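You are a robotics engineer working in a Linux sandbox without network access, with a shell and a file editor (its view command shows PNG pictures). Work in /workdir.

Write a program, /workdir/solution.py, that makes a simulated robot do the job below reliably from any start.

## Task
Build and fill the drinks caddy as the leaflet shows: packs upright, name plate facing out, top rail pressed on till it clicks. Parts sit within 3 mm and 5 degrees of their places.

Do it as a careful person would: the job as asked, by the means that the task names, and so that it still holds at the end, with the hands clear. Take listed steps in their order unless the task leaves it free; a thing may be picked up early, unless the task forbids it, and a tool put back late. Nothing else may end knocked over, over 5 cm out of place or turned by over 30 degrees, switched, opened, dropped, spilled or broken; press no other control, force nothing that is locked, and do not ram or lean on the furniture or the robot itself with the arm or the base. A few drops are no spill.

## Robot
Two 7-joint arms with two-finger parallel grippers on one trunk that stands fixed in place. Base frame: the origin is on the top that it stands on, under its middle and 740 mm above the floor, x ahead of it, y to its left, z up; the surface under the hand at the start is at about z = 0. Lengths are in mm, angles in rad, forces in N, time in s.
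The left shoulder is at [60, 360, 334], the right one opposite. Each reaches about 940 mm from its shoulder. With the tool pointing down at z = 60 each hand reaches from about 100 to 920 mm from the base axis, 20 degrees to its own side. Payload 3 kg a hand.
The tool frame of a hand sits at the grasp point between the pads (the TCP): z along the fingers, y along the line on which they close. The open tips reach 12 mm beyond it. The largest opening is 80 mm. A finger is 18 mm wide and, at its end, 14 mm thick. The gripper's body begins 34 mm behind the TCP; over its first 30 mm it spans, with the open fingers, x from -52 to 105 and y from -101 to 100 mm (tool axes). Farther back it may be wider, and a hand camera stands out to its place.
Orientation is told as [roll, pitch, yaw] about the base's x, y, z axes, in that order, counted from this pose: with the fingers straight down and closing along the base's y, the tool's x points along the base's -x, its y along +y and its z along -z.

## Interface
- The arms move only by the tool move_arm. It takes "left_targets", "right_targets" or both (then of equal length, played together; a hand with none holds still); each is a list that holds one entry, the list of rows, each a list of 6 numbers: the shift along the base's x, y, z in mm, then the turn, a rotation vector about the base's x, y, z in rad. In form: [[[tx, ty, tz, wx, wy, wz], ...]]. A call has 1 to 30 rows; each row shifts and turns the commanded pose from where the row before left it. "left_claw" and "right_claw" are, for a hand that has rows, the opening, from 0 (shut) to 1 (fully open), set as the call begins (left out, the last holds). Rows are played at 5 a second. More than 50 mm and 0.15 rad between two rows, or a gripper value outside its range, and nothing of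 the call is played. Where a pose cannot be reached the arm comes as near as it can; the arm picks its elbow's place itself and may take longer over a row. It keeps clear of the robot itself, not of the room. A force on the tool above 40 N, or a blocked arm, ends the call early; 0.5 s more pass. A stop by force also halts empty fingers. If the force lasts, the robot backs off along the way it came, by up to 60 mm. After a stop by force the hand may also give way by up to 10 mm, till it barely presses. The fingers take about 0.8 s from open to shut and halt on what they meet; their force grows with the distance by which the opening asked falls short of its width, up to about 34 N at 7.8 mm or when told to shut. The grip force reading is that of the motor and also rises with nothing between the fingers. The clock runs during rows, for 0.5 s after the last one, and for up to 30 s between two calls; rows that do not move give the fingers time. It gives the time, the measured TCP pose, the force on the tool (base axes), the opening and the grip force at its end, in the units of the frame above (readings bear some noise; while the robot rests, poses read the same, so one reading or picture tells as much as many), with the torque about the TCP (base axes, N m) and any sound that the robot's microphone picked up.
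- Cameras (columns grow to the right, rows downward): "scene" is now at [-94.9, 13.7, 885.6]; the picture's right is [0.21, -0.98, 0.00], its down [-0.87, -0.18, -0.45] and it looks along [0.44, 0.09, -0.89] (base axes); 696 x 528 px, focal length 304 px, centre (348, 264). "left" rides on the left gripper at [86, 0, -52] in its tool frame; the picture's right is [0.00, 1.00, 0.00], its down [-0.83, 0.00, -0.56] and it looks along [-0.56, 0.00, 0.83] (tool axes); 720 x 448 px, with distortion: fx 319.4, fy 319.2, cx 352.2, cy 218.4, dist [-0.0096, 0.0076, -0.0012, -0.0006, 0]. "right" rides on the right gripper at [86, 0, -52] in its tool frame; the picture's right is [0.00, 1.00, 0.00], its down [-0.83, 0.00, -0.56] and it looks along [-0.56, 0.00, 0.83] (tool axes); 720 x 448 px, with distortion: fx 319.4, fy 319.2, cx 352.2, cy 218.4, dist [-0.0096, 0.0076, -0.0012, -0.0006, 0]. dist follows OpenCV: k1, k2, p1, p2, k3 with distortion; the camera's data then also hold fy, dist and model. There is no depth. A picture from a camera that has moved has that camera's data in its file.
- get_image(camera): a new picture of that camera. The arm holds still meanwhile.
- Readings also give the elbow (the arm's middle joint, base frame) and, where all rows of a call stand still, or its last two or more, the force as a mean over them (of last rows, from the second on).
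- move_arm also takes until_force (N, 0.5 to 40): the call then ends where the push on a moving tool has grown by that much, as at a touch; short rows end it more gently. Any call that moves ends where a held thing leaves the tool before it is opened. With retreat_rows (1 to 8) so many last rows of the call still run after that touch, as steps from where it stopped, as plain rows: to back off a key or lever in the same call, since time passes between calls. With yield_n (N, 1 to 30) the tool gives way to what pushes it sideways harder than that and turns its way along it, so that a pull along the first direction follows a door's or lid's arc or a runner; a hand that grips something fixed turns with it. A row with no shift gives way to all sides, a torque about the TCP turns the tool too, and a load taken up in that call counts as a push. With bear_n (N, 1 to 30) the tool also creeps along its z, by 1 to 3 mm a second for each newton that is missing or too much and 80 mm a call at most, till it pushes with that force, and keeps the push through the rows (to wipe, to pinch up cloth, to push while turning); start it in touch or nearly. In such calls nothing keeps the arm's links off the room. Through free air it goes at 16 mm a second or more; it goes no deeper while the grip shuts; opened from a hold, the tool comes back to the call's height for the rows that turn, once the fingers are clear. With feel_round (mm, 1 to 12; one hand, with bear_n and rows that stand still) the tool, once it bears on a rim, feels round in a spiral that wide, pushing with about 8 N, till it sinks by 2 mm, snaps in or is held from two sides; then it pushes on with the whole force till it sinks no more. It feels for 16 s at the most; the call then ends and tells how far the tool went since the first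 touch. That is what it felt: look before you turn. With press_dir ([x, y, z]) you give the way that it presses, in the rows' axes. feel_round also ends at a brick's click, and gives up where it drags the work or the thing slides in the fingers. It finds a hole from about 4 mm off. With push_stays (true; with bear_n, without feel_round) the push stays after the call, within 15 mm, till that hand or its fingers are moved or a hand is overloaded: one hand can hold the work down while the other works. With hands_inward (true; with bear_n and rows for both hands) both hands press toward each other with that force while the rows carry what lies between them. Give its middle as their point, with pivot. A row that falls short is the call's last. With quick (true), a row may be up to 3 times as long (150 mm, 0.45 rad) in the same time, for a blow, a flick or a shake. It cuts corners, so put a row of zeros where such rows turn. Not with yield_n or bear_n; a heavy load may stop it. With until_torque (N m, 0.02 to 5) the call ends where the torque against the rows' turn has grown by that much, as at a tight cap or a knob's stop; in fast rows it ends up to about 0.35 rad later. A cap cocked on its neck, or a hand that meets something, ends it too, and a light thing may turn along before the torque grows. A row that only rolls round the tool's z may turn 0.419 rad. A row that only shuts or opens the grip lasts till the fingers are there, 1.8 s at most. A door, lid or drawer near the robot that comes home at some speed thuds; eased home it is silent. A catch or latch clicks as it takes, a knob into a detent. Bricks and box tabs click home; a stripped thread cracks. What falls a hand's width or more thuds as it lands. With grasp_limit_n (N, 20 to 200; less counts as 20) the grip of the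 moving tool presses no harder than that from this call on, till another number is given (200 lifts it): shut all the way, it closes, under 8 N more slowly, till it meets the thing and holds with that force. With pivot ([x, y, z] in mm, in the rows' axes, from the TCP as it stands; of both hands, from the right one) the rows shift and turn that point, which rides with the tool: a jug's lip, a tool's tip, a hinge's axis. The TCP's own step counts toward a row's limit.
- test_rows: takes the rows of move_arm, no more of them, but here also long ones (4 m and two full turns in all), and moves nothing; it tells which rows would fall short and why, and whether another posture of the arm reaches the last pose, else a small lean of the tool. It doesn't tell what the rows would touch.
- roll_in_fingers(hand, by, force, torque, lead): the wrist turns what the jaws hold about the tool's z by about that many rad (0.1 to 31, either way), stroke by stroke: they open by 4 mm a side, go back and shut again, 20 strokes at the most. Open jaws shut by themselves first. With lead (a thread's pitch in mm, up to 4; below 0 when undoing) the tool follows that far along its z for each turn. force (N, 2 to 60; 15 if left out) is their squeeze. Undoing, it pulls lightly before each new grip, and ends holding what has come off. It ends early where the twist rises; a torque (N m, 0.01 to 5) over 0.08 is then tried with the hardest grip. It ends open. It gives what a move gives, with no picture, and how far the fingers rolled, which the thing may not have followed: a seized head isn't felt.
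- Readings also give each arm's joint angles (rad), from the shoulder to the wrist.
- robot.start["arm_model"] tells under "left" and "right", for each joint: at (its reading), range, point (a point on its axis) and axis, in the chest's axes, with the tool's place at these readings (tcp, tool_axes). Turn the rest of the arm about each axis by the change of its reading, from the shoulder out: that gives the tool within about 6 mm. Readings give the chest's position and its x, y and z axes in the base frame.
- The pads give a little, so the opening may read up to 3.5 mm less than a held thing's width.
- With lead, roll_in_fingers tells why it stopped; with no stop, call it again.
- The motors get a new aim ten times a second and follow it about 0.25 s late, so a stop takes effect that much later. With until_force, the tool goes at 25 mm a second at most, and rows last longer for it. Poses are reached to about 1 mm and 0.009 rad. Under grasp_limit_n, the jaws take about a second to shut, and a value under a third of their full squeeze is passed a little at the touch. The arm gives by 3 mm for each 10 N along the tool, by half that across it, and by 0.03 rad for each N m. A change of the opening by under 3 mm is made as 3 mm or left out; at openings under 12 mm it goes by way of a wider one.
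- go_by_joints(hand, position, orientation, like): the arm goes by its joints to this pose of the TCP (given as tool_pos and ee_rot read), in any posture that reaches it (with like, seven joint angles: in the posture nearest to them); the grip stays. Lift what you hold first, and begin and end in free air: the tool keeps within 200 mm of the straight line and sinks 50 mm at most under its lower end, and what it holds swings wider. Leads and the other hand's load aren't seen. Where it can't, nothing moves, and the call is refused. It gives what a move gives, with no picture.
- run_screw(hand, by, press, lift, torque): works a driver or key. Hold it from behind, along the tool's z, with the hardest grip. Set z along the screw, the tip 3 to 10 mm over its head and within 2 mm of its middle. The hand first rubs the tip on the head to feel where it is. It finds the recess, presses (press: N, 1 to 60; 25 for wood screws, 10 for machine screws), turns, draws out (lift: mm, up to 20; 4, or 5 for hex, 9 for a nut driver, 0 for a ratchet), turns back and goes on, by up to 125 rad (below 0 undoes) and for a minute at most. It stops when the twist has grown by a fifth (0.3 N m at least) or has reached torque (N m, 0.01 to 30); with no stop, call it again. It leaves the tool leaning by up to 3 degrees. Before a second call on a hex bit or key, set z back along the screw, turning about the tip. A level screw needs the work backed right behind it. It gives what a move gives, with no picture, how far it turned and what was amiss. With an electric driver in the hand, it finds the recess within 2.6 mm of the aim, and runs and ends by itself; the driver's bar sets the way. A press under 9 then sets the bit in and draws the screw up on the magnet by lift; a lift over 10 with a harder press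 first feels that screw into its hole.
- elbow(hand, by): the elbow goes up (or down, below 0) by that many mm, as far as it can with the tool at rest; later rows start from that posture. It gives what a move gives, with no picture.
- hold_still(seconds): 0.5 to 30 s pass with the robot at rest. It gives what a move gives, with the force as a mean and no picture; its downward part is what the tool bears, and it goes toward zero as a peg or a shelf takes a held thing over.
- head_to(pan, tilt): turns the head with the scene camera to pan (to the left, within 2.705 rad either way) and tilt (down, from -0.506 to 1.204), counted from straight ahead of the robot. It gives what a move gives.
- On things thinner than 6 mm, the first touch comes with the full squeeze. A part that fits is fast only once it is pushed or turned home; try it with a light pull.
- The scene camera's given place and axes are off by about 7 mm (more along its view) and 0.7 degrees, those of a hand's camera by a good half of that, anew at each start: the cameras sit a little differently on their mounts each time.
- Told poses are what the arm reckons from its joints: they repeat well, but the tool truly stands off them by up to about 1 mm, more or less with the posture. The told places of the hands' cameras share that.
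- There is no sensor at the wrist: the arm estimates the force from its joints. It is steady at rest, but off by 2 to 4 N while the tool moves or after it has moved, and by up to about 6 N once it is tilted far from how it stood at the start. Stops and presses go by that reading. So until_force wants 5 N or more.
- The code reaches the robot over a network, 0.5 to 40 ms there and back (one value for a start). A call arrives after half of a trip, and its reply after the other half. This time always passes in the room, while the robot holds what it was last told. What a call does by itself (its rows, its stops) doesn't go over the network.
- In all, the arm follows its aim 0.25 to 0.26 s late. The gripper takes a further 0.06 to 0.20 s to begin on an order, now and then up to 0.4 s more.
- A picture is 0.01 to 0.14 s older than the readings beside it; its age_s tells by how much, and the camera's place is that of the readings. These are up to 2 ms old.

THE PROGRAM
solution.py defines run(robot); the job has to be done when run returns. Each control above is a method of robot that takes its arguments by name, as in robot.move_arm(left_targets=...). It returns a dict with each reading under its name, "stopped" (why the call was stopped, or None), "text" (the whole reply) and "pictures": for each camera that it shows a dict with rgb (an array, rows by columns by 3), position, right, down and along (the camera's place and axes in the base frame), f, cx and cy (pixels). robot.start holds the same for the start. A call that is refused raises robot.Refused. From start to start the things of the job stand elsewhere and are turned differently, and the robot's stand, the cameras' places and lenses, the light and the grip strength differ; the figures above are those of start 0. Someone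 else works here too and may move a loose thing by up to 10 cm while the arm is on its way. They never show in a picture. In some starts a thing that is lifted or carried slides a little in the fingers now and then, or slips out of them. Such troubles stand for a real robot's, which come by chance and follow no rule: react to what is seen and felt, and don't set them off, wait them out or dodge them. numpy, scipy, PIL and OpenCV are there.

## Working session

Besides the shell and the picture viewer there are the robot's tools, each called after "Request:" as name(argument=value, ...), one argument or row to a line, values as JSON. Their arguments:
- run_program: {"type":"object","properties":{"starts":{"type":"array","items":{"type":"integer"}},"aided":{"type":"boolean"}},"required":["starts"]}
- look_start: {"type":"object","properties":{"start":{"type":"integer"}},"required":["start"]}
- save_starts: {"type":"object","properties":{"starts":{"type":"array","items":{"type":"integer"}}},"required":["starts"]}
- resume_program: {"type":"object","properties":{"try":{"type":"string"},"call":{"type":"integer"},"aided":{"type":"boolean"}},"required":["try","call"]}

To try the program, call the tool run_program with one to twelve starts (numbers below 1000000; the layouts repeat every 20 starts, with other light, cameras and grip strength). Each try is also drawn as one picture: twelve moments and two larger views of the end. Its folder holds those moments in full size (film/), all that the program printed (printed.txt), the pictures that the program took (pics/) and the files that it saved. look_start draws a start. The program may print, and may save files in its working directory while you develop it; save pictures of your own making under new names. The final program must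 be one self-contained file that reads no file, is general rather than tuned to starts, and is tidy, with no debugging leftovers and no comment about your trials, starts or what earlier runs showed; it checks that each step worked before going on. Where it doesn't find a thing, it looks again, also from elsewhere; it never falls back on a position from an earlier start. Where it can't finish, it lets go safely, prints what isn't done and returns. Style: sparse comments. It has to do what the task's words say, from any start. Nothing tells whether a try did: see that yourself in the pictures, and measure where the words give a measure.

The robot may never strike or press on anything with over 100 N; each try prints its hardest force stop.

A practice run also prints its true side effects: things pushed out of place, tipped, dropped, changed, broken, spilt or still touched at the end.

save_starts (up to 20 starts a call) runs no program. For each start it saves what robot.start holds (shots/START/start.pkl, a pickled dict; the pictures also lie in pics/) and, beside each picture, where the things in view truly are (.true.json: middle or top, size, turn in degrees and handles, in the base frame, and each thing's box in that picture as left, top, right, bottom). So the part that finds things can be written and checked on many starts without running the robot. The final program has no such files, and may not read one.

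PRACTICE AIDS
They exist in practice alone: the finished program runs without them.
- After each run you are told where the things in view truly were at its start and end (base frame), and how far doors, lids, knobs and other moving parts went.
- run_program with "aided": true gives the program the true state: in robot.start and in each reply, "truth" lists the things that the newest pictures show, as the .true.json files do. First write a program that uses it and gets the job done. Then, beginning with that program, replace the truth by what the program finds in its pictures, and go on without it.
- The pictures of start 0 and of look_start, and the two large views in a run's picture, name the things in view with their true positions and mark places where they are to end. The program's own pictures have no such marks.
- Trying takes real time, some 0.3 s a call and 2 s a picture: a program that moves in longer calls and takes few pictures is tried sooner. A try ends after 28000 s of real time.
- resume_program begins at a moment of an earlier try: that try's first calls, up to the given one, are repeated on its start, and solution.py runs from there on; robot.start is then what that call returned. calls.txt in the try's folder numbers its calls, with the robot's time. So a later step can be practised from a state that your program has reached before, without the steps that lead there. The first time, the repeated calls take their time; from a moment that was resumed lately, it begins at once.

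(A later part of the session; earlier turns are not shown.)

```bash
cd /workdir && cat src/g_scene.py src/h_handling.py src/i_job.py
```

```text
# ---------------------------------------------------------------- knowing where things are

# For each hand: where its camera looks (point, distance, yaw, tilt), and what it seeks in which part of the table.
LOOKS = {"left": (((400, 520, 0), 370, 0, 0.6), ((380, 200, 0), 400, -0.6, 0.6), ((340, 480, 30), 290, 1.0, 0.45)),
         "right": (((450, -400, 0), 400, 0, 0.6), ((420, -330, 20), 320, 1.6, 0.1), ((380, -170, 20), 320, 3.0, 0.1),
                   ((450, -120, 0), 400, 0, 0.6), ((400, -130, 20), 300, 0, 0.1), ((400, -100, 20), 320, -1.2, 0.1),
                   ((330, 60, 0), 400, 0.6, 0.6))}
KIT = {"left": (("long side", SIDE, 2), ("middle wall", MIDDLE, 1), ("top rail", RAIL, 1)),
       "right": (("divider", DIVIDER, 5), ("pack", PACK, 8), ("name plate", PLATE, 1))}
ZONES = {"left": ((150, 520), (250, 660)), "right": ((180, 620), (-520, 150)), "base": ((150, 420), (-30, 330))}
SEEN = 0.5


class Scene(Cell):
    def __init__(self, robot):
        super().__init__(robot)
        self.base, self.leaflet = Thing("base", BASE, None), Thing("leaflet", LEAFLET, None)
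        self.overviews = {}

    def screens(self, *apart):
        held = {arm.held: arm.T @ inv(arm.grasp) for arm in self.arms.values() if arm.held}
        return [(thing.shape, held.get(thing, thing.T)) for thing in self.things if thing not in apart and not thing.lost]

    def loose(self, shape=None):
        return [thing for thing in self.things if thing.home is None and thing not in (self.base, self.leaflet)
                and shape in (None, thing.shape)]

    def move_base(self, T):
        self.base.T = T
        for thing in self.things:
            if thing.home is not None:
                thing.T = T @ thing.home

    def look_round(self, arm, at, count, distance=240):
        poses = [arm.viewpoint(at, distance, yaw, tilt) for yaw in np.arange(12) * PI / 6 for tilt in (0.7, 0.35, 0)]
        return [self.view(arm, T) for T in self.varied(arm, poses, count)]

    def survey(self):
        for arm in self.arms.values():
            known = list(self.things)
            for swing in (0, 0.35, -0.35):
                self.things = list(known)
                try:
                    self.take_stock(arm, swing)
                    break
                except Trouble as trouble:
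                    print("Looking again:", trouble)
            else:
                raise Trouble("not all parts were found")
        self.outlines = self.trays()

    def take_stock(self, arm, swing):
        poses = [arm.viewpoint(at, distance, yaw + swing, tilt) for at, distance, yaw, tilt in LOOKS[arm.side]]
        views = [self.view(arm, T) for T in poses if self.usable(arm, [T], 10, 10)]
        self.find_base(arm, views)
        self.overviews[arm.side] = views
        if len(self.overviews) == 2:
            self.find_leaflet(sum(self.overviews.values(), []))
        for name, shape, count in KIT[arm.side]:
            if shape is PACK:
                self.things += self.find_packs(views, ZONES[arm.side], list(TINTS))
                continue
            found = search(views, shape, ZONES[arm.side], count + 1, (TRAY_TOP,), RESTS[:1], self.screens())
            if len(found) < count or found[count - 1][0] < 0.6:
                raise Trouble("a %s is missing" % name)
            self.things += [Thing(name, shape, T) for _, T in found[:count]]

    def find_base(self, arm, views):
        """Finds the base, and from it how this hand's camera sits."""
        def merit(T):
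            return sum(support([view], BASE, snap([view], BASE, T, (16, 16, 12, 0, 0, 0.04))) for view in views)

        base = self.base
        base.T = max(candidates(views, BASE, 0, ZONES["base"], 3, step=2.5) + [base.T] * (base in self.things), key=merit)
        close = self.look_round(arm, base.middle, 5)
        calibrate(arm, views + close, base)
        base.T = max((base.T, base.T @ ABOUT_FACE), key=lambda T: support(close, SLOT, T))
        if len(close) < 3 or support(close, BASE, base.T) < 0.6:
            raise Trouble("the base is not clear to see")
        arm.doubt = 0
        if base not in self.things:
            self.things.append(base)

    def find_leaflet(self, views):
        found = [fit(views, LEAFLET, snap(views, LEAFLET, leaning(LEAFLET_X, y), (14, 25, 3, 0, 0, 0.05)),
                     (8, 8, 2, 0.005, 0.01, 0.03)) for y in range(10, 330, 40)]
        self.leaflet.T = max(found, key=lambda T: support(views, LEAFLET, T))
        if support(views, LEAFLET, self.leaflet.T) < SEEN:
            raise Trouble("the leaflet is not clear to see")
        self.things.append(self.leaflet)

    def find_packs(self, views, region, flavours, floors=(0, TRAY_TOP)):
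        screens = self.screens()
        found = search(views, PACK, region, len(flavours) + 4, floors, RESTS, screens)
        found = [(score, T) for score, T in found if score > SEEN]
        others = [screens + [(PACK, U) for score, U in found if U is not T and score > 0.6] for _, T in found]
        tints = [tint_of(views, T, hiding) for (_, T), hiding in zip(found, others)]
        cost = np.array([[(norm(tint - TINTS[flavour]) / 0.3) ** 2 + (0.8 - score) * 4
                          for tint, (score, _) in zip(tints, found)] for flavour in flavours])
        rows, columns = linear_sum_assignment(cost)
        if len(rows) < len(flavours) or cost[rows, columns].max() > 1.3:
            raise Trouble("a pack is missing")
        packs = []
        for flavour, k in zip(flavours, columns):
            T = found[k][1] if found[k][1][2, 2] > -0.7 else found[k][1] @ HEAD_DOWN
            wrong_way = uprightness(views, T, others[k]) < (-0.5 if T[2, 2] > 0.7 else 0)
            packs.append(Thing(flavour, PACK, T @ HEAD_DOWN if wrong_way else T))
        return packs

    def spot(self, views, thing, reach=5.0):
        """Corrects the pose of a resting thing from new pictures; tells whether they show it there."""
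        shape, screens = thing.shape, self.screens(thing)
        spans = (reach, reach, 1.5, 0, 0, 1.6 * reach / np.max(shape.hi - shape.lo))
        T = fit(views, shape, snap(views, shape, thing.T, spans, screens), RESTING, screens, prior=thing.T)
        if support(views, shape, T, screens) < SEEN:
            return False
        if thing is self.base:
            self.move_base(flat(*T[:3, 3], yaw_of(T)))
        else:
            thing.T = T
        return True

    def find_again(self, thing):
        """Seeks a thing that is no longer where it was, near there first."""
        thing.lost, at = True, thing.middle * (1, 1, 0)
        busy = [arm for arm in self.arms.values() if arm.held]
        arm = busy[0] if busy else self.arms["left" if at[1] > 220 else "right"]
        for distance, reach in ((300, 150), (400, 300)):
            views = self.look_round(arm, at, 4, distance)
            region = [around(at[0], reach), around(at[1], reach)]
            try:
                self.seek(views, thing, region)
                thing.lost = False
                return
            except Trouble as trouble:
                print("Looking again:", trouble)
        raise Trouble("the %s is not to be found" % thing.name)

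    def seek(self, views, thing, region):
        if thing.shape is PACK:
            thing.T = self.find_packs(views, region, [thing.name], (0, TRAY_TOP, BASE_TOP))[0].T
            return
        if thing is self.base:
            scored = []
            for T in candidates(views, BASE, 0, region, 4, step=2):
                for turned in (T, T @ ABOUT_FACE):
                    self.move_base(turned)
                    if self.spot(views, thing, 8):
                        scored.append((sum(support(views, shape, thing.T, self.screens()) for shape in (BASE, SLOT)), thing.T))
            if not scored:
                raise Trouble("the base is missing")
            self.move_base(max(scored, key=lambda item: item[0])[1])
            return
        found = search(views, thing.shape, region, 3, (0, TRAY_TOP, BASE_TOP), RESTS[:2], self.screens())
        if not found or found[0][0] < 0.6:
            raise Trouble("the %s is missing" % thing.name)
        thing.T = found[0][1]

    def face_plate(self, plate):
        """Turns the name plate's axes so that its printed face is the one toward -y."""
        arm, marks = self.arms["left" if plate.middle[1] > 220 else "right"], {}
        for side in sorted((-1, 1), key=lambda side: side * plate.T[0, 1]):
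            out = side * plate.T[:3, 1]
            yaw = np.arctan2(-out[1], -out[0])
            poses = [arm.viewpoint(plate.middle, distance, yaw + swing, tilt)
                     for distance in (220, 270) for swing in (0, -0.4, 0.4) for tilt in (0, 0.12)]
            for T in self.usable(arm, poses, 15)[:2]:
                views = [self.view(arm, T)]
                if not self.spot(views, plate):
                    plate.lost = True
                    raise Trouble("it is no longer there")
                mark = lettering(views, plate.T, side, self.screens(plate))
                if mark is not None:
                    marks[side] = mark
                    break
            if marks.get(side, 0) > 0.03:
                break
        if not marks:
            raise Trouble("neither of its faces can be seen")
        side = max(marks, key=marks.get)
        if (side if len(marks) == 2 or marks[side] > 0.018 else -side) > 0:
            plate.T = plate.T @ ABOUT_FACE

    def trays(self):
        """The two trays, placed by the parts that stand in their racks."""
        trays = []
        for racked, ahead in ((self.loose(MIDDLE), -35), (self.loose(DIVIDER) + self.loose(PLATE), 60)):
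            yaw = np.median([yaw_of(thing.T) % PI for thing in racked]) - PI / 2
            local = np.median([thing.T[:3, 3] @ rot(EZ * yaw) for thing in racked], 0)
            trays.append(Thing("tray", TRAY, flat(0, 0, 0, yaw) @ flat(local[0] + ahead, local[1], 0)))
        return trays

    def bare_spots(self):
        """Points of the table beside the right tray, within easy reach, that have nothing round them."""
        tray = self.outlines[1].T
        spots = [apply(tray, (x, y, 0)) for x in range(30, 340, 50) for y in range(-410, 20, 55)]
        easy = self.arms["right"].postures([pose(spot + 78 * EZ, DOWN) for spot in spots])[1] < 1
        room, obstacles = box((-40, 40), (-40, 40), (3, 90))[None], self.obstacles(floor=False)
        return [spot for spot, ok in zip(spots, easy) if ok and separation(solids(room, pose(spot)), obstacles) > 5]


# ---------------------------------------------------------------- taking and setting down

# Where along a standing part the pads may go, and how far below its top.
GRIPS = {PLATE: ((0, -20, 20), (7,)), SIDE: ((-28, 28, -84, 84), (8, 5)), MIDDLE: ((-28, 28, -56, 56, -104, 104), (10,)),
         DIVIDER: ((-ROW_Y, ROW_Y), (8,)), RAIL: ((0, -25, 25), (7.5,)), PACK: ((0,), (8, 3))}
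LYING_GRIPS = ((-28, -14, 0, 14, 28), (11, 6, 2))
TILTS = (0, -0.2, 0.2, -0.38, 0.38, -0.6, 0.6, -0.8, 0.8)
OPEN_BY, LET_GO_BY, HOVER = 12.0, 3.0, 40.0

Grip = namedtuple("Grip", "arm grasp width goal")


def upward(T):
    """The axis of a resting thing that points most nearly up, in its own axes."""
    k = np.abs(T[2, :3]).argmax()
    return np.eye(3)[k] * np.sign(T[2, k])


def grasps(thing):
    """Tool poses in the thing's axes that take it from above, each with the width between the pads and a penalty."""
    shape, up = thing.shape, upward(thing.T)
    middle, size = (shape.lo + shape.hi) / 2, shape.hi - shape.lo
    top = middle + up * ((shape.edges[:, :3] - middle) @ up).max()
    offsets, depths = GRIPS[shape] if up[2] else LYING_GRIPS
    for across in np.eye(3)[(up == 0) & (size < 60)]:
        frame = pose(top, np.c_[np.cross(across, up), across, up])
        for x, depth, yaw, tilt in itertools.product(offsets, depths, (0, PI), TILTS):
            penalty = (x / 60) ** 2 + 0.1 * max(8 - depth, 0) + abs(across[0] * up[2])
            yield frame @ pose((x, 0, -depth), pointing(yaw, tilt)), size @ across, penalty


class Handler(Scene):
    def grips(self, thing, goals, arms):
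        """The grips that reach both the thing and one of the goals, the most comfortable first."""
        G, widths, penalties = (np.array(column) for column in zip(*grasps(thing)))
        picks, obstacles = thing.T @ G, self.obstacles(self.loose(PACK))
        free = np.array([separation(hand(T, width + OPEN_BY), obstacles, 8) for T, width in zip(picks, widths)])
        found = []
        for arm in arms:
            def effort(poses):
                raised = poses + np.outer((0, 0, 60, 0), (0, 0, 0, 1))
                return np.maximum(arm.postures(poses)[1], arm.postures(raised)[1]) + 2 * np.arccos(-poses[:, 2, 2].clip(-1, 1)) ** 2

            cost = effort(picks) + penalties + (8 - free) / 5 + 1.5 * (arm.side in self.parked)
            able = [k for k in np.argsort(cost) if cost[k] < 20 and free[k] > 2]
            pairs = [(k, goal) for k in able for goal in goals if (goal @ G[k])[2, 2] < -0.3][:3000]
            if pairs:
                total = cost[[k for k, _ in pairs]] + effort(np.array([goal @ G[k] for k, goal in pairs]))
                found += [(c, Grip(arm, G[k], widths[k], goal)) for c, (k, goal) in zip(total, pairs) if c < 30]
        return [grip for _, grip in sorted(found, key=lambda item: item[0])]

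    def blockers(self, thing, grip, packs, fixed):
        """The loose packs that stand in the way of a grip, or None if something else does."""
        taking, leaving = (hand([T @ grip.grasp, shifted(T @ grip.grasp, EZ * HOVER)], grip.width + by)
                           for T, by in ((thing.T, OPEN_BY), (grip.goal, LET_GO_BY)))
        load = solids(thing.shape.boxes, shifted(grip.goal, EZ * 20))
        if separation(taking, fixed) < 2 or separation(leaving, fixed) < 1:
            return None
        return [pack for pack, solid in packs if separation(np.vstack([taking, leaving, load]), solid) < 3.5]

    def choose(self, thing, goals):
        """The best grip that has the fewest packs in its way, and those packs."""
        others = [pack for pack in self.loose(PACK) if pack is not thing and not pack.lost]
        packs, fixed = [(pack, solids(PACK.boxes, pack.T)) for pack in others], self.obstacles([thing, *others])
        best = None, None
        for grip in self.grips(thing, goals, self.arms.values())[:400]:
            blocking = self.blockers(thing, grip, packs, fixed)
            if blocking is not None and (best[0] is None or len(blocking) < len(best[1])):
                best = grip, blocking
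                if not blocking:
                    break
        return best

    def fetch(self, thing, goals, waiting=()):
        """Takes the thing with a grip that suits one of goals(), after setting aside the packs in the way."""
        for _ in range(10):
            if thing.lost:
                self.find_again(thing)
            grip, blocking = self.choose(thing, goals())
            movable = [pack for pack in blocking or () if pack not in waiting]
            if grip is None or blocking and not movable:
                return None
            if blocking:
                self.set_aside(movable[0], (*waiting, thing))
            elif self.take(thing, grip, goals):
                return grip
        raise Trouble("it could not be taken")

    def take(self, thing, grip, goals):
        arm, before = grip.arm, thing.T
        self.travel(arm, shifted(thing.T @ grip.grasp, EZ * HOVER), grip.width + OPEN_BY)
        thing.lost = not self.spot([arm.look()], thing)
        if thing.lost or norm(gap(before, thing.T)[:2]) > 4:
            return False
        target = thing.T @ grip.grasp
        if arm.follow([shifted(target, EZ * 20), *line(shifted(target, EZ * 20), target, 5)], until_force=10):
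            self.withdraw(arm)
            return False
        arm.rows([STILL], 0)
        if not grip.width - 4.5 < arm.width < grip.width + 2 or arm.width < 0.3:
            arm.rows([STILL], grip.width + OPEN_BY)
            self.withdraw(arm)
            return False
        arm.held, arm.grasp, arm.span, arm.opening = thing, grip.grasp, arm.width, grip.width
        if arm.follow(line(arm.aim, shifted(arm.aim, EZ * 12), 4) + [shifted(arm.aim, EZ * HOVER)]):
            raise Trouble("it is stuck")
        return True

    def withdraw(self, arm, opening=None):
        arm.shift(EZ * HOVER, 20, opening, rest=2)

    def let_go(self, arm, by):
        thing, arm.held = arm.held, None
        thing.T = arm.T @ inv(arm.grasp)
        arm.rows([STILL], arm.opening + by)
        self.withdraw(arm)

    def feel_grasp(self, arm, view):
        """Measures in a picture how the load sits between the fingers."""
        shape, axes = arm.held.shape, view.tool[:3, :3]
        start = view.tool @ inv(arm.grasp)
        for spans in ((4, 1, 3, 0, 0.06, 0), (14, 1, 10, 0, 0.3, 0)):
            T = snap([view], shape, start, spans, axes=axes)
            T = snap([view], shape, T, (2, 0.6, 1.5, 0, 0.03, 0.006), axes=axes)
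            T = fit([view], shape, T, (5, 1.5, 5, 0.003, 0.05, 0.01), axes=axes)
            if support([view], shape, T) > SEEN:
                arm.grasp = inv(T) @ view.tool
                return True
        return False

    def set_aside(self, pack, waiting=()):
        """Moves a pack to a bare spot: upright if it can be turned so, else as it lies."""
        def goals(up):
            R = Rotation.align_vectors([EZ], [up])[0].as_matrix()
            rest = pose(-R @ (0, 0, 41) + EZ * (np.abs(up) @ PACK.hi * (1 if up[2] == 0 else 0.5)), R)
            return [flat(*spot, yaw) @ rest for spot in self.bare_spots() for yaw in np.arange(8) * PI / 4]

        for turned in (lambda: EZ, lambda: EY, lambda: upward(pack.T)):
            grip = self.fetch(pack, lambda: goals(turned()), waiting)
            if grip:
                return self.set_down(grip.arm, grip.goal)
        raise Trouble("the %s pack cannot be gripped" % pack.name)

    def set_down(self, arm, goal):
        thing = arm.held
        self.travel(arm, shifted(goal, EZ * 25) @ arm.grasp)
        self.feel_grasp(arm, arm.look())
        above, below = (shifted(goal, EZ * z) @ arm.grasp for z in (5, -4))
        arm.follow(line(arm.aim, above, 5, 0.05) + line(above, below, 1.5), until_force=7)
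        self.let_go(arm, 20)
        thing.T = pose(thing.T[:3, 3] * (1, 1, 0) + goal[2, 3] * EZ, goal[:3, :3])
        thing.lost = not self.spot([arm.look()], thing, 7)


# ---------------------------------------------------------------- the job

# How far above its place a part is when the pictures for aiming are taken.
AIMING_HEIGHTS = {PLATE: (70, 17), SIDE: (70, 17), MIDDLE: (70, 17), DIVIDER: (70,), PACK: (92,), RAIL: (48,)}


def either_way(x, y, z, yaw=0.0):
    return [flat(x, y, z, yaw), flat(x, y, z, yaw + PI)]


def entry(shape, grasp):
    """A part's way into its place, as poses in that place's axes, and the point of it that goes in first."""
    if shape not in (PLATE, SIDE, MIDDLE):
        heights = {DIVIDER: (50, 43, 26, 19, 4, -1.5), PACK: (51, 43, 4, -1.5), RAIL: (18, 10)}[shape]
        return [flat(0, 0, z) for z in heights], np.zeros(3)
    # Tipped a little, one end finds the groove and guides the rest in.
    lead, length = np.sign(grasp[0, 3] + 1e-3), 2 * shape.hi[0]
    corner, rise, depth = EX * lead * length / 2, min(5.4, 0.04 * length), BASE_TOP - GROOVE_FLOOR
    middle = depth - rise + 1.8
    steps = ((depth + 2.5, -1.5, rise), (middle, -1.5, rise), (middle, 0.8, rise), (0.5, 0.8, rise), (-1.5, 0.4, 0))
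    return [pose(corner + (lead * x, 0, z), rot(EY * lead * up / length)) @ pose(-corner) for z, x, up in steps], corner


class Job(Handler):
    def steps(self):
        """The leaflet's steps, each a list of jobs in free order: a name, a shape and the poses on the base that will do."""
        def row(flavours, y):
            return [(name, PACK, either_way(x, y, BASE_TOP)) for name, x in zip(flavours, CELL_X)]

        return [[("name plate", PLATE, [flat(0, PLATE_Y, GROOVE_FLOOR)])],
                [("long side", SIDE, either_way(0, y, GROOVE_FLOOR)) for y in (-SIDE_Y, SIDE_Y)],
                [("middle wall", MIDDLE, either_way(0, 0, GROOVE_FLOOR))],
                [("divider", DIVIDER, either_way(x, 0, BASE_TOP, PI / 2)) for x in (0, -112, 112, -56, 56)],
                row(BACK_ROW, ROW_Y + 0.5), row(FRONT_ROW, -ROW_Y - 0.5),
                [("top rail", RAIL, either_way(0, 0, WALL_TOP))]]

    def goals(self, homes):
        return [self.base.T @ home for home in homes]

    def easiest(self, tasks):
        """The task, and the part for it, that has the least in its way."""
        best = np.inf, None, None
        for task in tasks:
            for thing in self.loose(task[1]):
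                if thing.name == task[0]:
                    grip, blocking = self.choose(thing, self.goals(task[2]))
                    hindrance = len(blocking) if grip else 9
                    if hindrance == 0:
                        return task, thing
                    best = min(best, (hindrance, task, thing), key=lambda item: item[0])
        return best[1:]

    def work(self):
        self.todo = self.steps()
        self.survey()
        while self.todo:
            task, thing = self.easiest(self.todo[0])
            self.install(thing, task[2])
            self.todo[0] = [other for other in self.todo[0] if other is not task]
            self.todo = [step for step in self.todo if step]

    def install(self, thing, homes):
        grip = None
        for attempt in range(6):
            try:
                if not grip or grip.arm.held is not thing:
                    grip = self.get(thing, homes)
                home = min(homes, key=lambda home: norm(gap(self.base.T @ home, grip.goal)[3:]))
                return self.insert(grip.arm, home, attempt)
            except Trouble as trouble:
                print("%s: %s" % (thing.name, trouble))
        raise Trouble("the %s would not go in" % thing.name)

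    def get(self, thing, homes):
        if thing.shape is PLATE:
            if thing.lost:
                self.find_again(thing)
            self.face_plate(thing)
        for _ in range(4):
            grip = self.fetch(thing, lambda: self.goals(homes))
            if grip:
                return grip
            if thing.shape is not PACK:
                break
            self.set_aside(thing)
        raise Trouble("no grip suits it")

    def aim(self, arm, home):
        """Hovers over the place and measures base and load in the same picture."""
        heights = AIMING_HEIGHTS[arm.held.shape]
        for height in heights:
            target = shifted(self.base.T @ home, EZ * height) @ arm.grasp
            if height == heights[0]:
                self.travel(arm, target)
            elif arm.follow(line(arm.aim, target, 5, 0.03), rest=2, until_force=10):
                self.withdraw(arm)
                raise Trouble("something is in its way")
            view = arm.look()
            if not self.feel_grasp(arm, view):
                print("%s: not clear to see between the fingers" % arm.held.name)
            if not self.spot([view], self.base):
                self.find_again(self.base)
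                raise Trouble("the base has been moved")

    def align(self, arm, target, point, tolerance):
        """Brings a point of the load to where the target would put it. Tiny steps are not followed, so each overshoots."""
        for _ in range(2):
            turn = gap(arm.T, target)[5]
            if abs(turn) > tolerance / 70:
                arm.rows([[0, 0, 0, 0, 0, turn + 0.02], STILL, [0, 0, 0, 0, 0, -0.02], STILL])
        for _ in range(5):
            error = (apply(target, point) - apply(arm.T, point)) * (1, 1, 0)
            if norm(error) < tolerance:
                break
            beyond = error * 2.5 / norm(error)
            arm.rows([[*(error + beyond), 0, 0, 0], STILL, [*-beyond, 0, 0, 0], STILL])

    def insert(self, arm, home, attempt):
        thing, shape = arm.held, arm.held.shape
        self.aim(arm, home)
        goal = self.base.T @ home
        way, point = entry(shape, arm.grasp)
        way = [goal @ T @ arm.grasp for T in way]
        if arm.follow(line(arm.aim, way[0], 5, 0.03), rest=1, until_force=10):
            self.withdraw(arm)
            raise Trouble("something is in its way")
        self.align(arm, way[0], apply(inv(arm.grasp), point), 0.8 if shape is PACK else 0.35)
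        way = way[:1] + [T for a, b in zip(way, way[1:]) for T in line(a, b, 5 if norm(gap(a, b)[:3]) > 12 else 1.6)]
        arm.rows([gap(a, b) for a, b in zip(way, way[1:])], until_force=12)
        if shape is RAIL:
            self.press(arm, goal)
        high = (arm.T @ inv(arm.grasp))[2, 3] - goal[2, 3]
        if high > 2.5:
            arm.shift(EZ * (AIMING_HEIGHTS[shape][0] - high), 10)
            raise Trouble("it stopped %.0f mm above its place" % high)
        self.let_go(arm, LET_GO_BY if shape is PACK else 6)
        self.check(arm, thing, home)

    def press(self, arm, goal):
        high = (arm.T @ inv(arm.grasp))[2, 3] - goal[2, 3]
        arm.shift(-EZ * (high + 10), 1.2, until_force=35)

    def check(self, arm, thing, home):
        view = arm.look()
        thing.T = self.base.T @ home
        self.spot([view], self.base, 3)
        screens, goal = self.screens(thing), self.base.T @ home
        T = fit([view], thing.shape, snap([view], thing.shape, goal, (2.5, 2.5, 3, 0, 0, 0), screens),
                (2, 2, 3, 0.01, 0.01, 0.02), screens)
        if support([view], thing.shape, T, screens) < SEEN or norm(gap(T, goal)[:3]) > 3:
            thing.T = T
            thing.lost = support([view], thing.shape, T, screens) < SEEN
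            raise Trouble("it does not sit in its place")
        thing.home, thing.T = home, goal

    def finish(self):
        for arm in self.arms.values():
            if arm.side not in self.parked:
                self.park(arm)


def run(robot):
    job = Job(robot)
    try:
        job.work()
    except Trouble as trouble:
        print("Not finished:", trouble)
    job.finish()
```

```bash
cd /workdir && cat dev/fake.py dev/dry.py dev/dv.py dev/ds.py dev/mont.py dev/run_survey.py; ls runs shots start0 start0/pics pics v | head -120
```

```text
class FakeRobot:
    class Refused(Exception): pass
    def __init__(s,n):
        s.start=pickle.load(open(f'shots/{n}/start.pkl','rb')); s.state=dict(s.start); s.rows=0
        s.start['truth']=json.load(open(f'shots/{n}/pics/000_scene.true.json'))['things']
    def move_arm(s,**k):
        for h in ('left','right'):
            if h+'_targets' in k:
                T=pose(s.state[h+'_tool_pos'],Rotation.from_euler('xyz',s.state[h+'_ee_rot']).as_matrix()@DOWN)
                for r in k[h+'_targets'][0]:
                    assert norm(np.array(r[:3]))<=50 and norm(np.array(r[3:]))<=.15,r
                    T=nudged(T,np.array(r)); s.rows+=1
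                s.state[h+'_tool_pos']=T[:3,3]; s.state[h+'_ee_rot']=Rotation.from_matrix(T[:3,:3]@DOWN).as_euler('xyz')
        return s.state
    def get_image(s,camera): return s.start
class Dry(Job):
    def survey(s):
        n=s.n; T=json.load(open(f'shots/{n}/pics/000_scene.true.json'))['things']
        sh={'caddy':BASE,'long':SIDE,'thick':MIDDLE,'dark':DIVIDER,'name':PLATE}; nm={'long':'long side','thick':'middle wall','dark':'divider','name':'name plate'}
        for t in T:
            k=t['name'].split()[0]; c=t['centre']; yaw=np.radians(t['yaw'])
            if k=='caddy': s.base.T=flat(c[0],c[1],0,yaw); s.things.append(s.base)
            elif k in sh: s.things.append(Thing(nm[k],sh[k],flat(c[0],c[1],10,yaw+PI/2*(k=='dark'))))
            elif k in TINTS:
                if t['tilt']<10: R=rot(EZ*yaw)
                elif c[2]==23 and t['tilt']==90: R=rot(EZ*(yaw+PI/2*s.alt))@rot(EY*PI/2*s.flip)
                else: R=rot(EZ*yaw)@rot(EX*np.radians(t['tilt'])*(s.flip if t['tilt']>85 else 1))
                s.things.append(Thing(k,PACK,pose(c-R@(0,0,41),R)))
        m=s.loose(MIDDLE)[0]; s.things.append(Thing('top rail',RAIL,m.T@flat(0,70*np.sign(m.T[0,1]),0)))
        dy=-100*(n in (2,5,6,18)); s.leaflet.T=leaning(492,180+dy); s.things.append(s.leaflet); s.outlines=s.trays()
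        for k,spots in (('chai',[(380,-89),(420,-100),(460,-20),(410,50),(520,-420)]),('malt',[(446,-17),(420,40),(500,-380),(450,-400)])):
            if k not in [t.name for t in s.things]:
                for x,y in spots:
                    U=flat(x,y+dy,10,-PI/2)
                    if not overlaps(PACK,U,s.screens(),-1+1e-3): break
                s.things.append(Thing(k,PACK,U))
    def spot(s,*a): return True
    def feel_grasp(s,*a): return True
    def face_plate(s,*a): pass
    def press(s,arm,goal): arm.shift(-EZ*10)
    def check(s,arm,thing,home): thing.home,thing.T=home,s.base.T@home
    def take(s,thing,grip,goals):
        s.robot.w=grip.width; r=Job.take(s,thing,grip,goals)
        a,b=thing.T@grip.grasp,grip.goal@grip.grasp
        s.log.append('%s%s%s'%(thing.name[:3],'' if grip.arm.side=='right' else '/L','' if max(np.arccos(-a[2,2]*.99999),np.arccos(-b[2,2]*.99999))<.1 else '(%.1f,%.1f)'%(np.arccos(-a[2,2]*.99999),np.arccos(-b[2,2]*.99999)))+('x%d'%grip.grasp[0,3] if abs(grip.grasp[0,3])>30 else '')+('>' if grip.goal[2,3]<1 or grip.goal[2,2]<.9 else '')+'%d'%max(grip.arm.postures([a,b])[1]))
        return r
class FR(FakeRobot):
    def move_arm(s,**k):
        for h in ('left','right'):
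            if h+'_claw' in k: s.state[h+'_width']=k[h+'_claw']*80 or s.w-1
        return FakeRobot.move_arm(s,**k)
Arm.look=lambda s:None
for n in eval(os.environ.get('N','range(20)')):
    t0=time.time(); r=FR(n); j=Dry(r); j.n=n; j.log=[]; j.alt=0; j.flip=int(os.environ.get('F',1))
    try: j.work(); j.finish()
    except Trouble as e: print('FAIL',e)
    print(n,'rows',r.rows,'%.0fs'%(time.time()-t0),' '.join(j.log),flush=True)
import json,glob,os,sys,pickle,time
from PIL import Image
np.set_printoptions(precision=3,suppress=True,linewidth=170)
class FakeArm:
    def __init__(s,start,hand):
        p=start['pictures'][hand]
        ax=Rotation.from_matrix(np.array([p[k] for k in ('right','down','along')]).T).as_matrix()
        tool=pose(start[hand+'_tool_pos'],Rotation.from_euler('xyz',start[hand+'_ee_rot']).as_matrix()@np.diag([-1.,1,-1]))
        s.mount=inv(tool)@pose(p['position'],ax); s.mount_error=np.eye(4); s.width=80.; s.doubt=6.; s.name=hand
def loadpic(f):
    d=json.load(open(f.replace('.png','.json'))); d['rgb']=np.array(Image.open(f).convert('RGB')); return d
def getview(run,i,arms,width=80):
    f=glob.glob(f'{run}/pics/{i:03d}_[lr]*.png')[0]; h=f.split('_')[-1][:-4]
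    arms[h].width=width
    v=View(loadpic(f),arms[h]); v.file=f; return v
def draw(v,items,scale=2,screens=(),gamma=0.8,crop=None):
    im=(255*(v.rgb/255)**gamma).astype(np.uint8); im=cv2.resize(im,None,fx=scale,fy=scale,interpolation=cv2.INTER_CUBIC)
    for shape,T in items:
        E=Edges(v,shape,T,4,screens)
        if not E.count: continue
        off,r=E.match(1.5); ed=shape.outline(apply(inv(T),v.camera[:3,3]))
        for k,o,rr in zip(E.index,off,r):
            uv=(v.project(apply(T,ed[k,:6].reshape(2,3)))+.5)*scale-.5
            col=(0,255,0) if abs(o)<0.7 and rr>.3 else (255,255,0) if abs(o)<1.5 and rr>.3 else (255,0,0)
            m=uv.mean(0); uv=m+(uv-m)*0.6
            cv2.line(im,tuple((uv[0]*16).astype(int)),tuple((uv[1]*16).astype(int)),col,1,cv2.LINE_AA,4)
    return np.ascontiguousarray(im[::-1,::-1])
def save(ims,f='v/a.png',cols=2):
    h=max(i.shape[0] for i in ims); w=max(i.shape[1] for i in ims)
    M=np.zeros((h*((len(ims)+cols-1)//cols),w*cols,3),np.uint8)
    for k,i in enumerate(ims): M[(k//cols)*h:(k//cols)*h+i.shape[0],(k%cols)*w:(k%cols)*w+i.shape[1]]=i
    Image.fromarray(M).save(f)
class Data:
    def __init__(s,d):
        s.dir=d; D=json.load(open(d+'/data.json')); s.truth=D['truth']; s.arms={}
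        for h in ('left','right'):
            a=FakeArm.__new__(FakeArm); a.mount=np.array(D['mount'][h]); a.mount_error=np.eye(4); a.width=80; a.doubt=6; a.side=h; s.arms[h]=a
        s.files=[f for f in sorted(glob.glob(d+'/pics/*_[lr]*.png')) if '/000_' not in f]; s.tags=D['log']; s.load()
    def load(s):
        s.views=[View(loadpic(f),s.arms[f.split('_')[-1][:-4]]) for f in s.files]
    def of(s,side=None,tag=None): return [v for v,t in zip(s.views,s.tags) if side in (None,v.arm.side) and tag in (None,t)]
    def true(s,name): return [t for t in s.truth if name in t['name']]
    def tT(s,t,dy=0): return flat(t['centre'][0],t['centre'][1],t['foot_top_z'][0],np.radians(t['yaw'])+dy)
    def cal(s):
        f=s.dir+'/cal.pkl'
        if os.path.exists(f):
            c=pickle.load(open(f,'rb'))
        else:
            c={}
            for h,a in s.arms.items():
                b=Thing('base',BASE,s.tT(s.true('base')[0])); calibrate(a,s.of(h),b); c[h]=a.mount_error
            pickle.dump(c,open(f,'wb'))
        for h,a in s.arms.items(): a.mount_error=c[h]; a.doubt=0
        s.load(); return s
DIRS=sorted(d[:-10] for d in glob.glob('runs/00[7-9]_*/data.json'))
def err(T,t,sym=PI):
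    e=gap(t,T); y=(yaw_of(T)-yaw_of(t)+sym/2)%sym-sym/2
    return '%5.1f %5.1f %5.1f %5.1f'%(*e[:3],np.degrees(y))
import sys
from PIL import Image, ImageDraw
import numpy as np
def mont(files,out,cols=2,rot=True,scale=1.0,gamma=1.0):
    ims=[]
    for f in files:
        im=Image.open(f).convert('RGB')
        if rot and 'scene' not in f and 'film' not in f: im=im.rotate(180)
        if gamma!=1: im=Image.fromarray((255*(np.array(im)/255.)**gamma).astype(np.uint8))
        if scale!=1: im=im.resize((int(im.width*scale),int(im.height*scale)),Image.LANCZOS)
        ImageDraw.Draw(im).text((3,3),f.split('/')[-1],fill=(255,255,0))
        ims.append(im)
    w=max(i.width for i in ims); h=max(i.height for i in ims)
    M=Image.new('RGB',(w*cols,h*((len(ims)+cols-1)//cols)))
    for i,im in enumerate(ims): M.paste(im,((i%cols)*w,(i//cols)*h))
    M.save(out)
if __name__=='__main__':
    import argparse,glob
    a=argparse.ArgumentParser(); a.add_argument('dir'); a.add_argument('ids',nargs='*'); a.add_argument('-c',type=int,default=2); a.add_argument('-s',type=float,default=1); a.add_argument('-g',type=float,default=1); a.add_argument('-o',default='v/m.png'); a.add_argument('-n',action='store_true')
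    a=a.parse_args()
    fs=[]
    for i in a.ids: fs+=sorted(glob.glob(f'{a.dir}/pics/{int(i):03d}_*.png'))
    mont(fs,a.o,a.c,not a.n,a.s,a.g)

import json, time
def run(robot):
    t0=time.time()
    cell=Cell(robot); L,R=cell.arms['left'],cell.arms['right']; truth={}; log=[]
    def note(rep):
        for t in rep.get('truth',[]) if isinstance(rep.get('truth',[]),list) else rep['truth']['things']:
            truth[t['name']+str([round(c/15) for c in t['centre']])]=t
    note(robot.start)
    def view(arm,T,tag):
        try: cell.travel(arm,T)
        except Trouble as e: print('TROUBLE',tag,e,arm.text[-400:]); return
        rep=robot.get_image(camera=arm.side); note(rep)
        q,c=arm.postures([T])
        print(tag,arm.side,np.round(T[:3,3]),'q',arm.q,'ik',np.round(q[0],2),'cost %.1f'%c[0],'real %.0f'%(time.time()-t0)); log.append(tag)
    base=[t for t in truth.values() if t['name']=='caddy base'][0]['centre']
    for k,(at,d,yaw,tilt) in enumerate([((400,520,0),370,0,.6),((380,200,0),400,-.6,.6),((340,480,30),290,1.0,.45)]):
        view(L,L.viewpoint(at,d,yaw,tilt),'survey')
    def calib(arm):
        c=[arm.viewpoint((base[0],base[1],18),d,y,t) for y in np.arange(12)*PI/6 for t,d in ((0.7,240),(0.35,240),(-0.05,250))]
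        for T in cell.varied(arm,c,6): view(arm,T,'base')
    calib(L); calib(R)
    for k,(at,d,yaw,tilt) in enumerate([((330,60,0),400,.6,.6),((450,-120,0),400,0,.6),((450,-400,0),400,0,.6),((420,-330,20),320,1.6,.1),((380,-170,20),320,3.0,.1),((400,-130,20),300,0,0.1),((400,-100,20),320,-1.2,0.1)]):
        view(R,R.viewpoint(at,d,yaw,tilt),'survey')
    json.dump(dict(truth=list(truth.values()),log=log,mount={k:a.mount.tolist() for k,a in cell.arms.items()}),open('data.json','w'))
pics:

runs:
002_start13
003_start0
004_start0
005_start0
006_start0
007_start101
007_start102
007_start103
007_start104
007_start105
007_start113

shots:
0
1
10
11
12
13
14
15
16
17
18
19
2
3
4
5
6
7
8
9

start0:
pics

start0/pics:
000_left.json
000_left.png
000_right.json
000_right.png
000_scene.json
000_scene.png

v:
a.png
b.png
c.png
left.png
m.png
right.png
sc0.png
sc1.png
sc2.png
sc3.png
sc4.png
```

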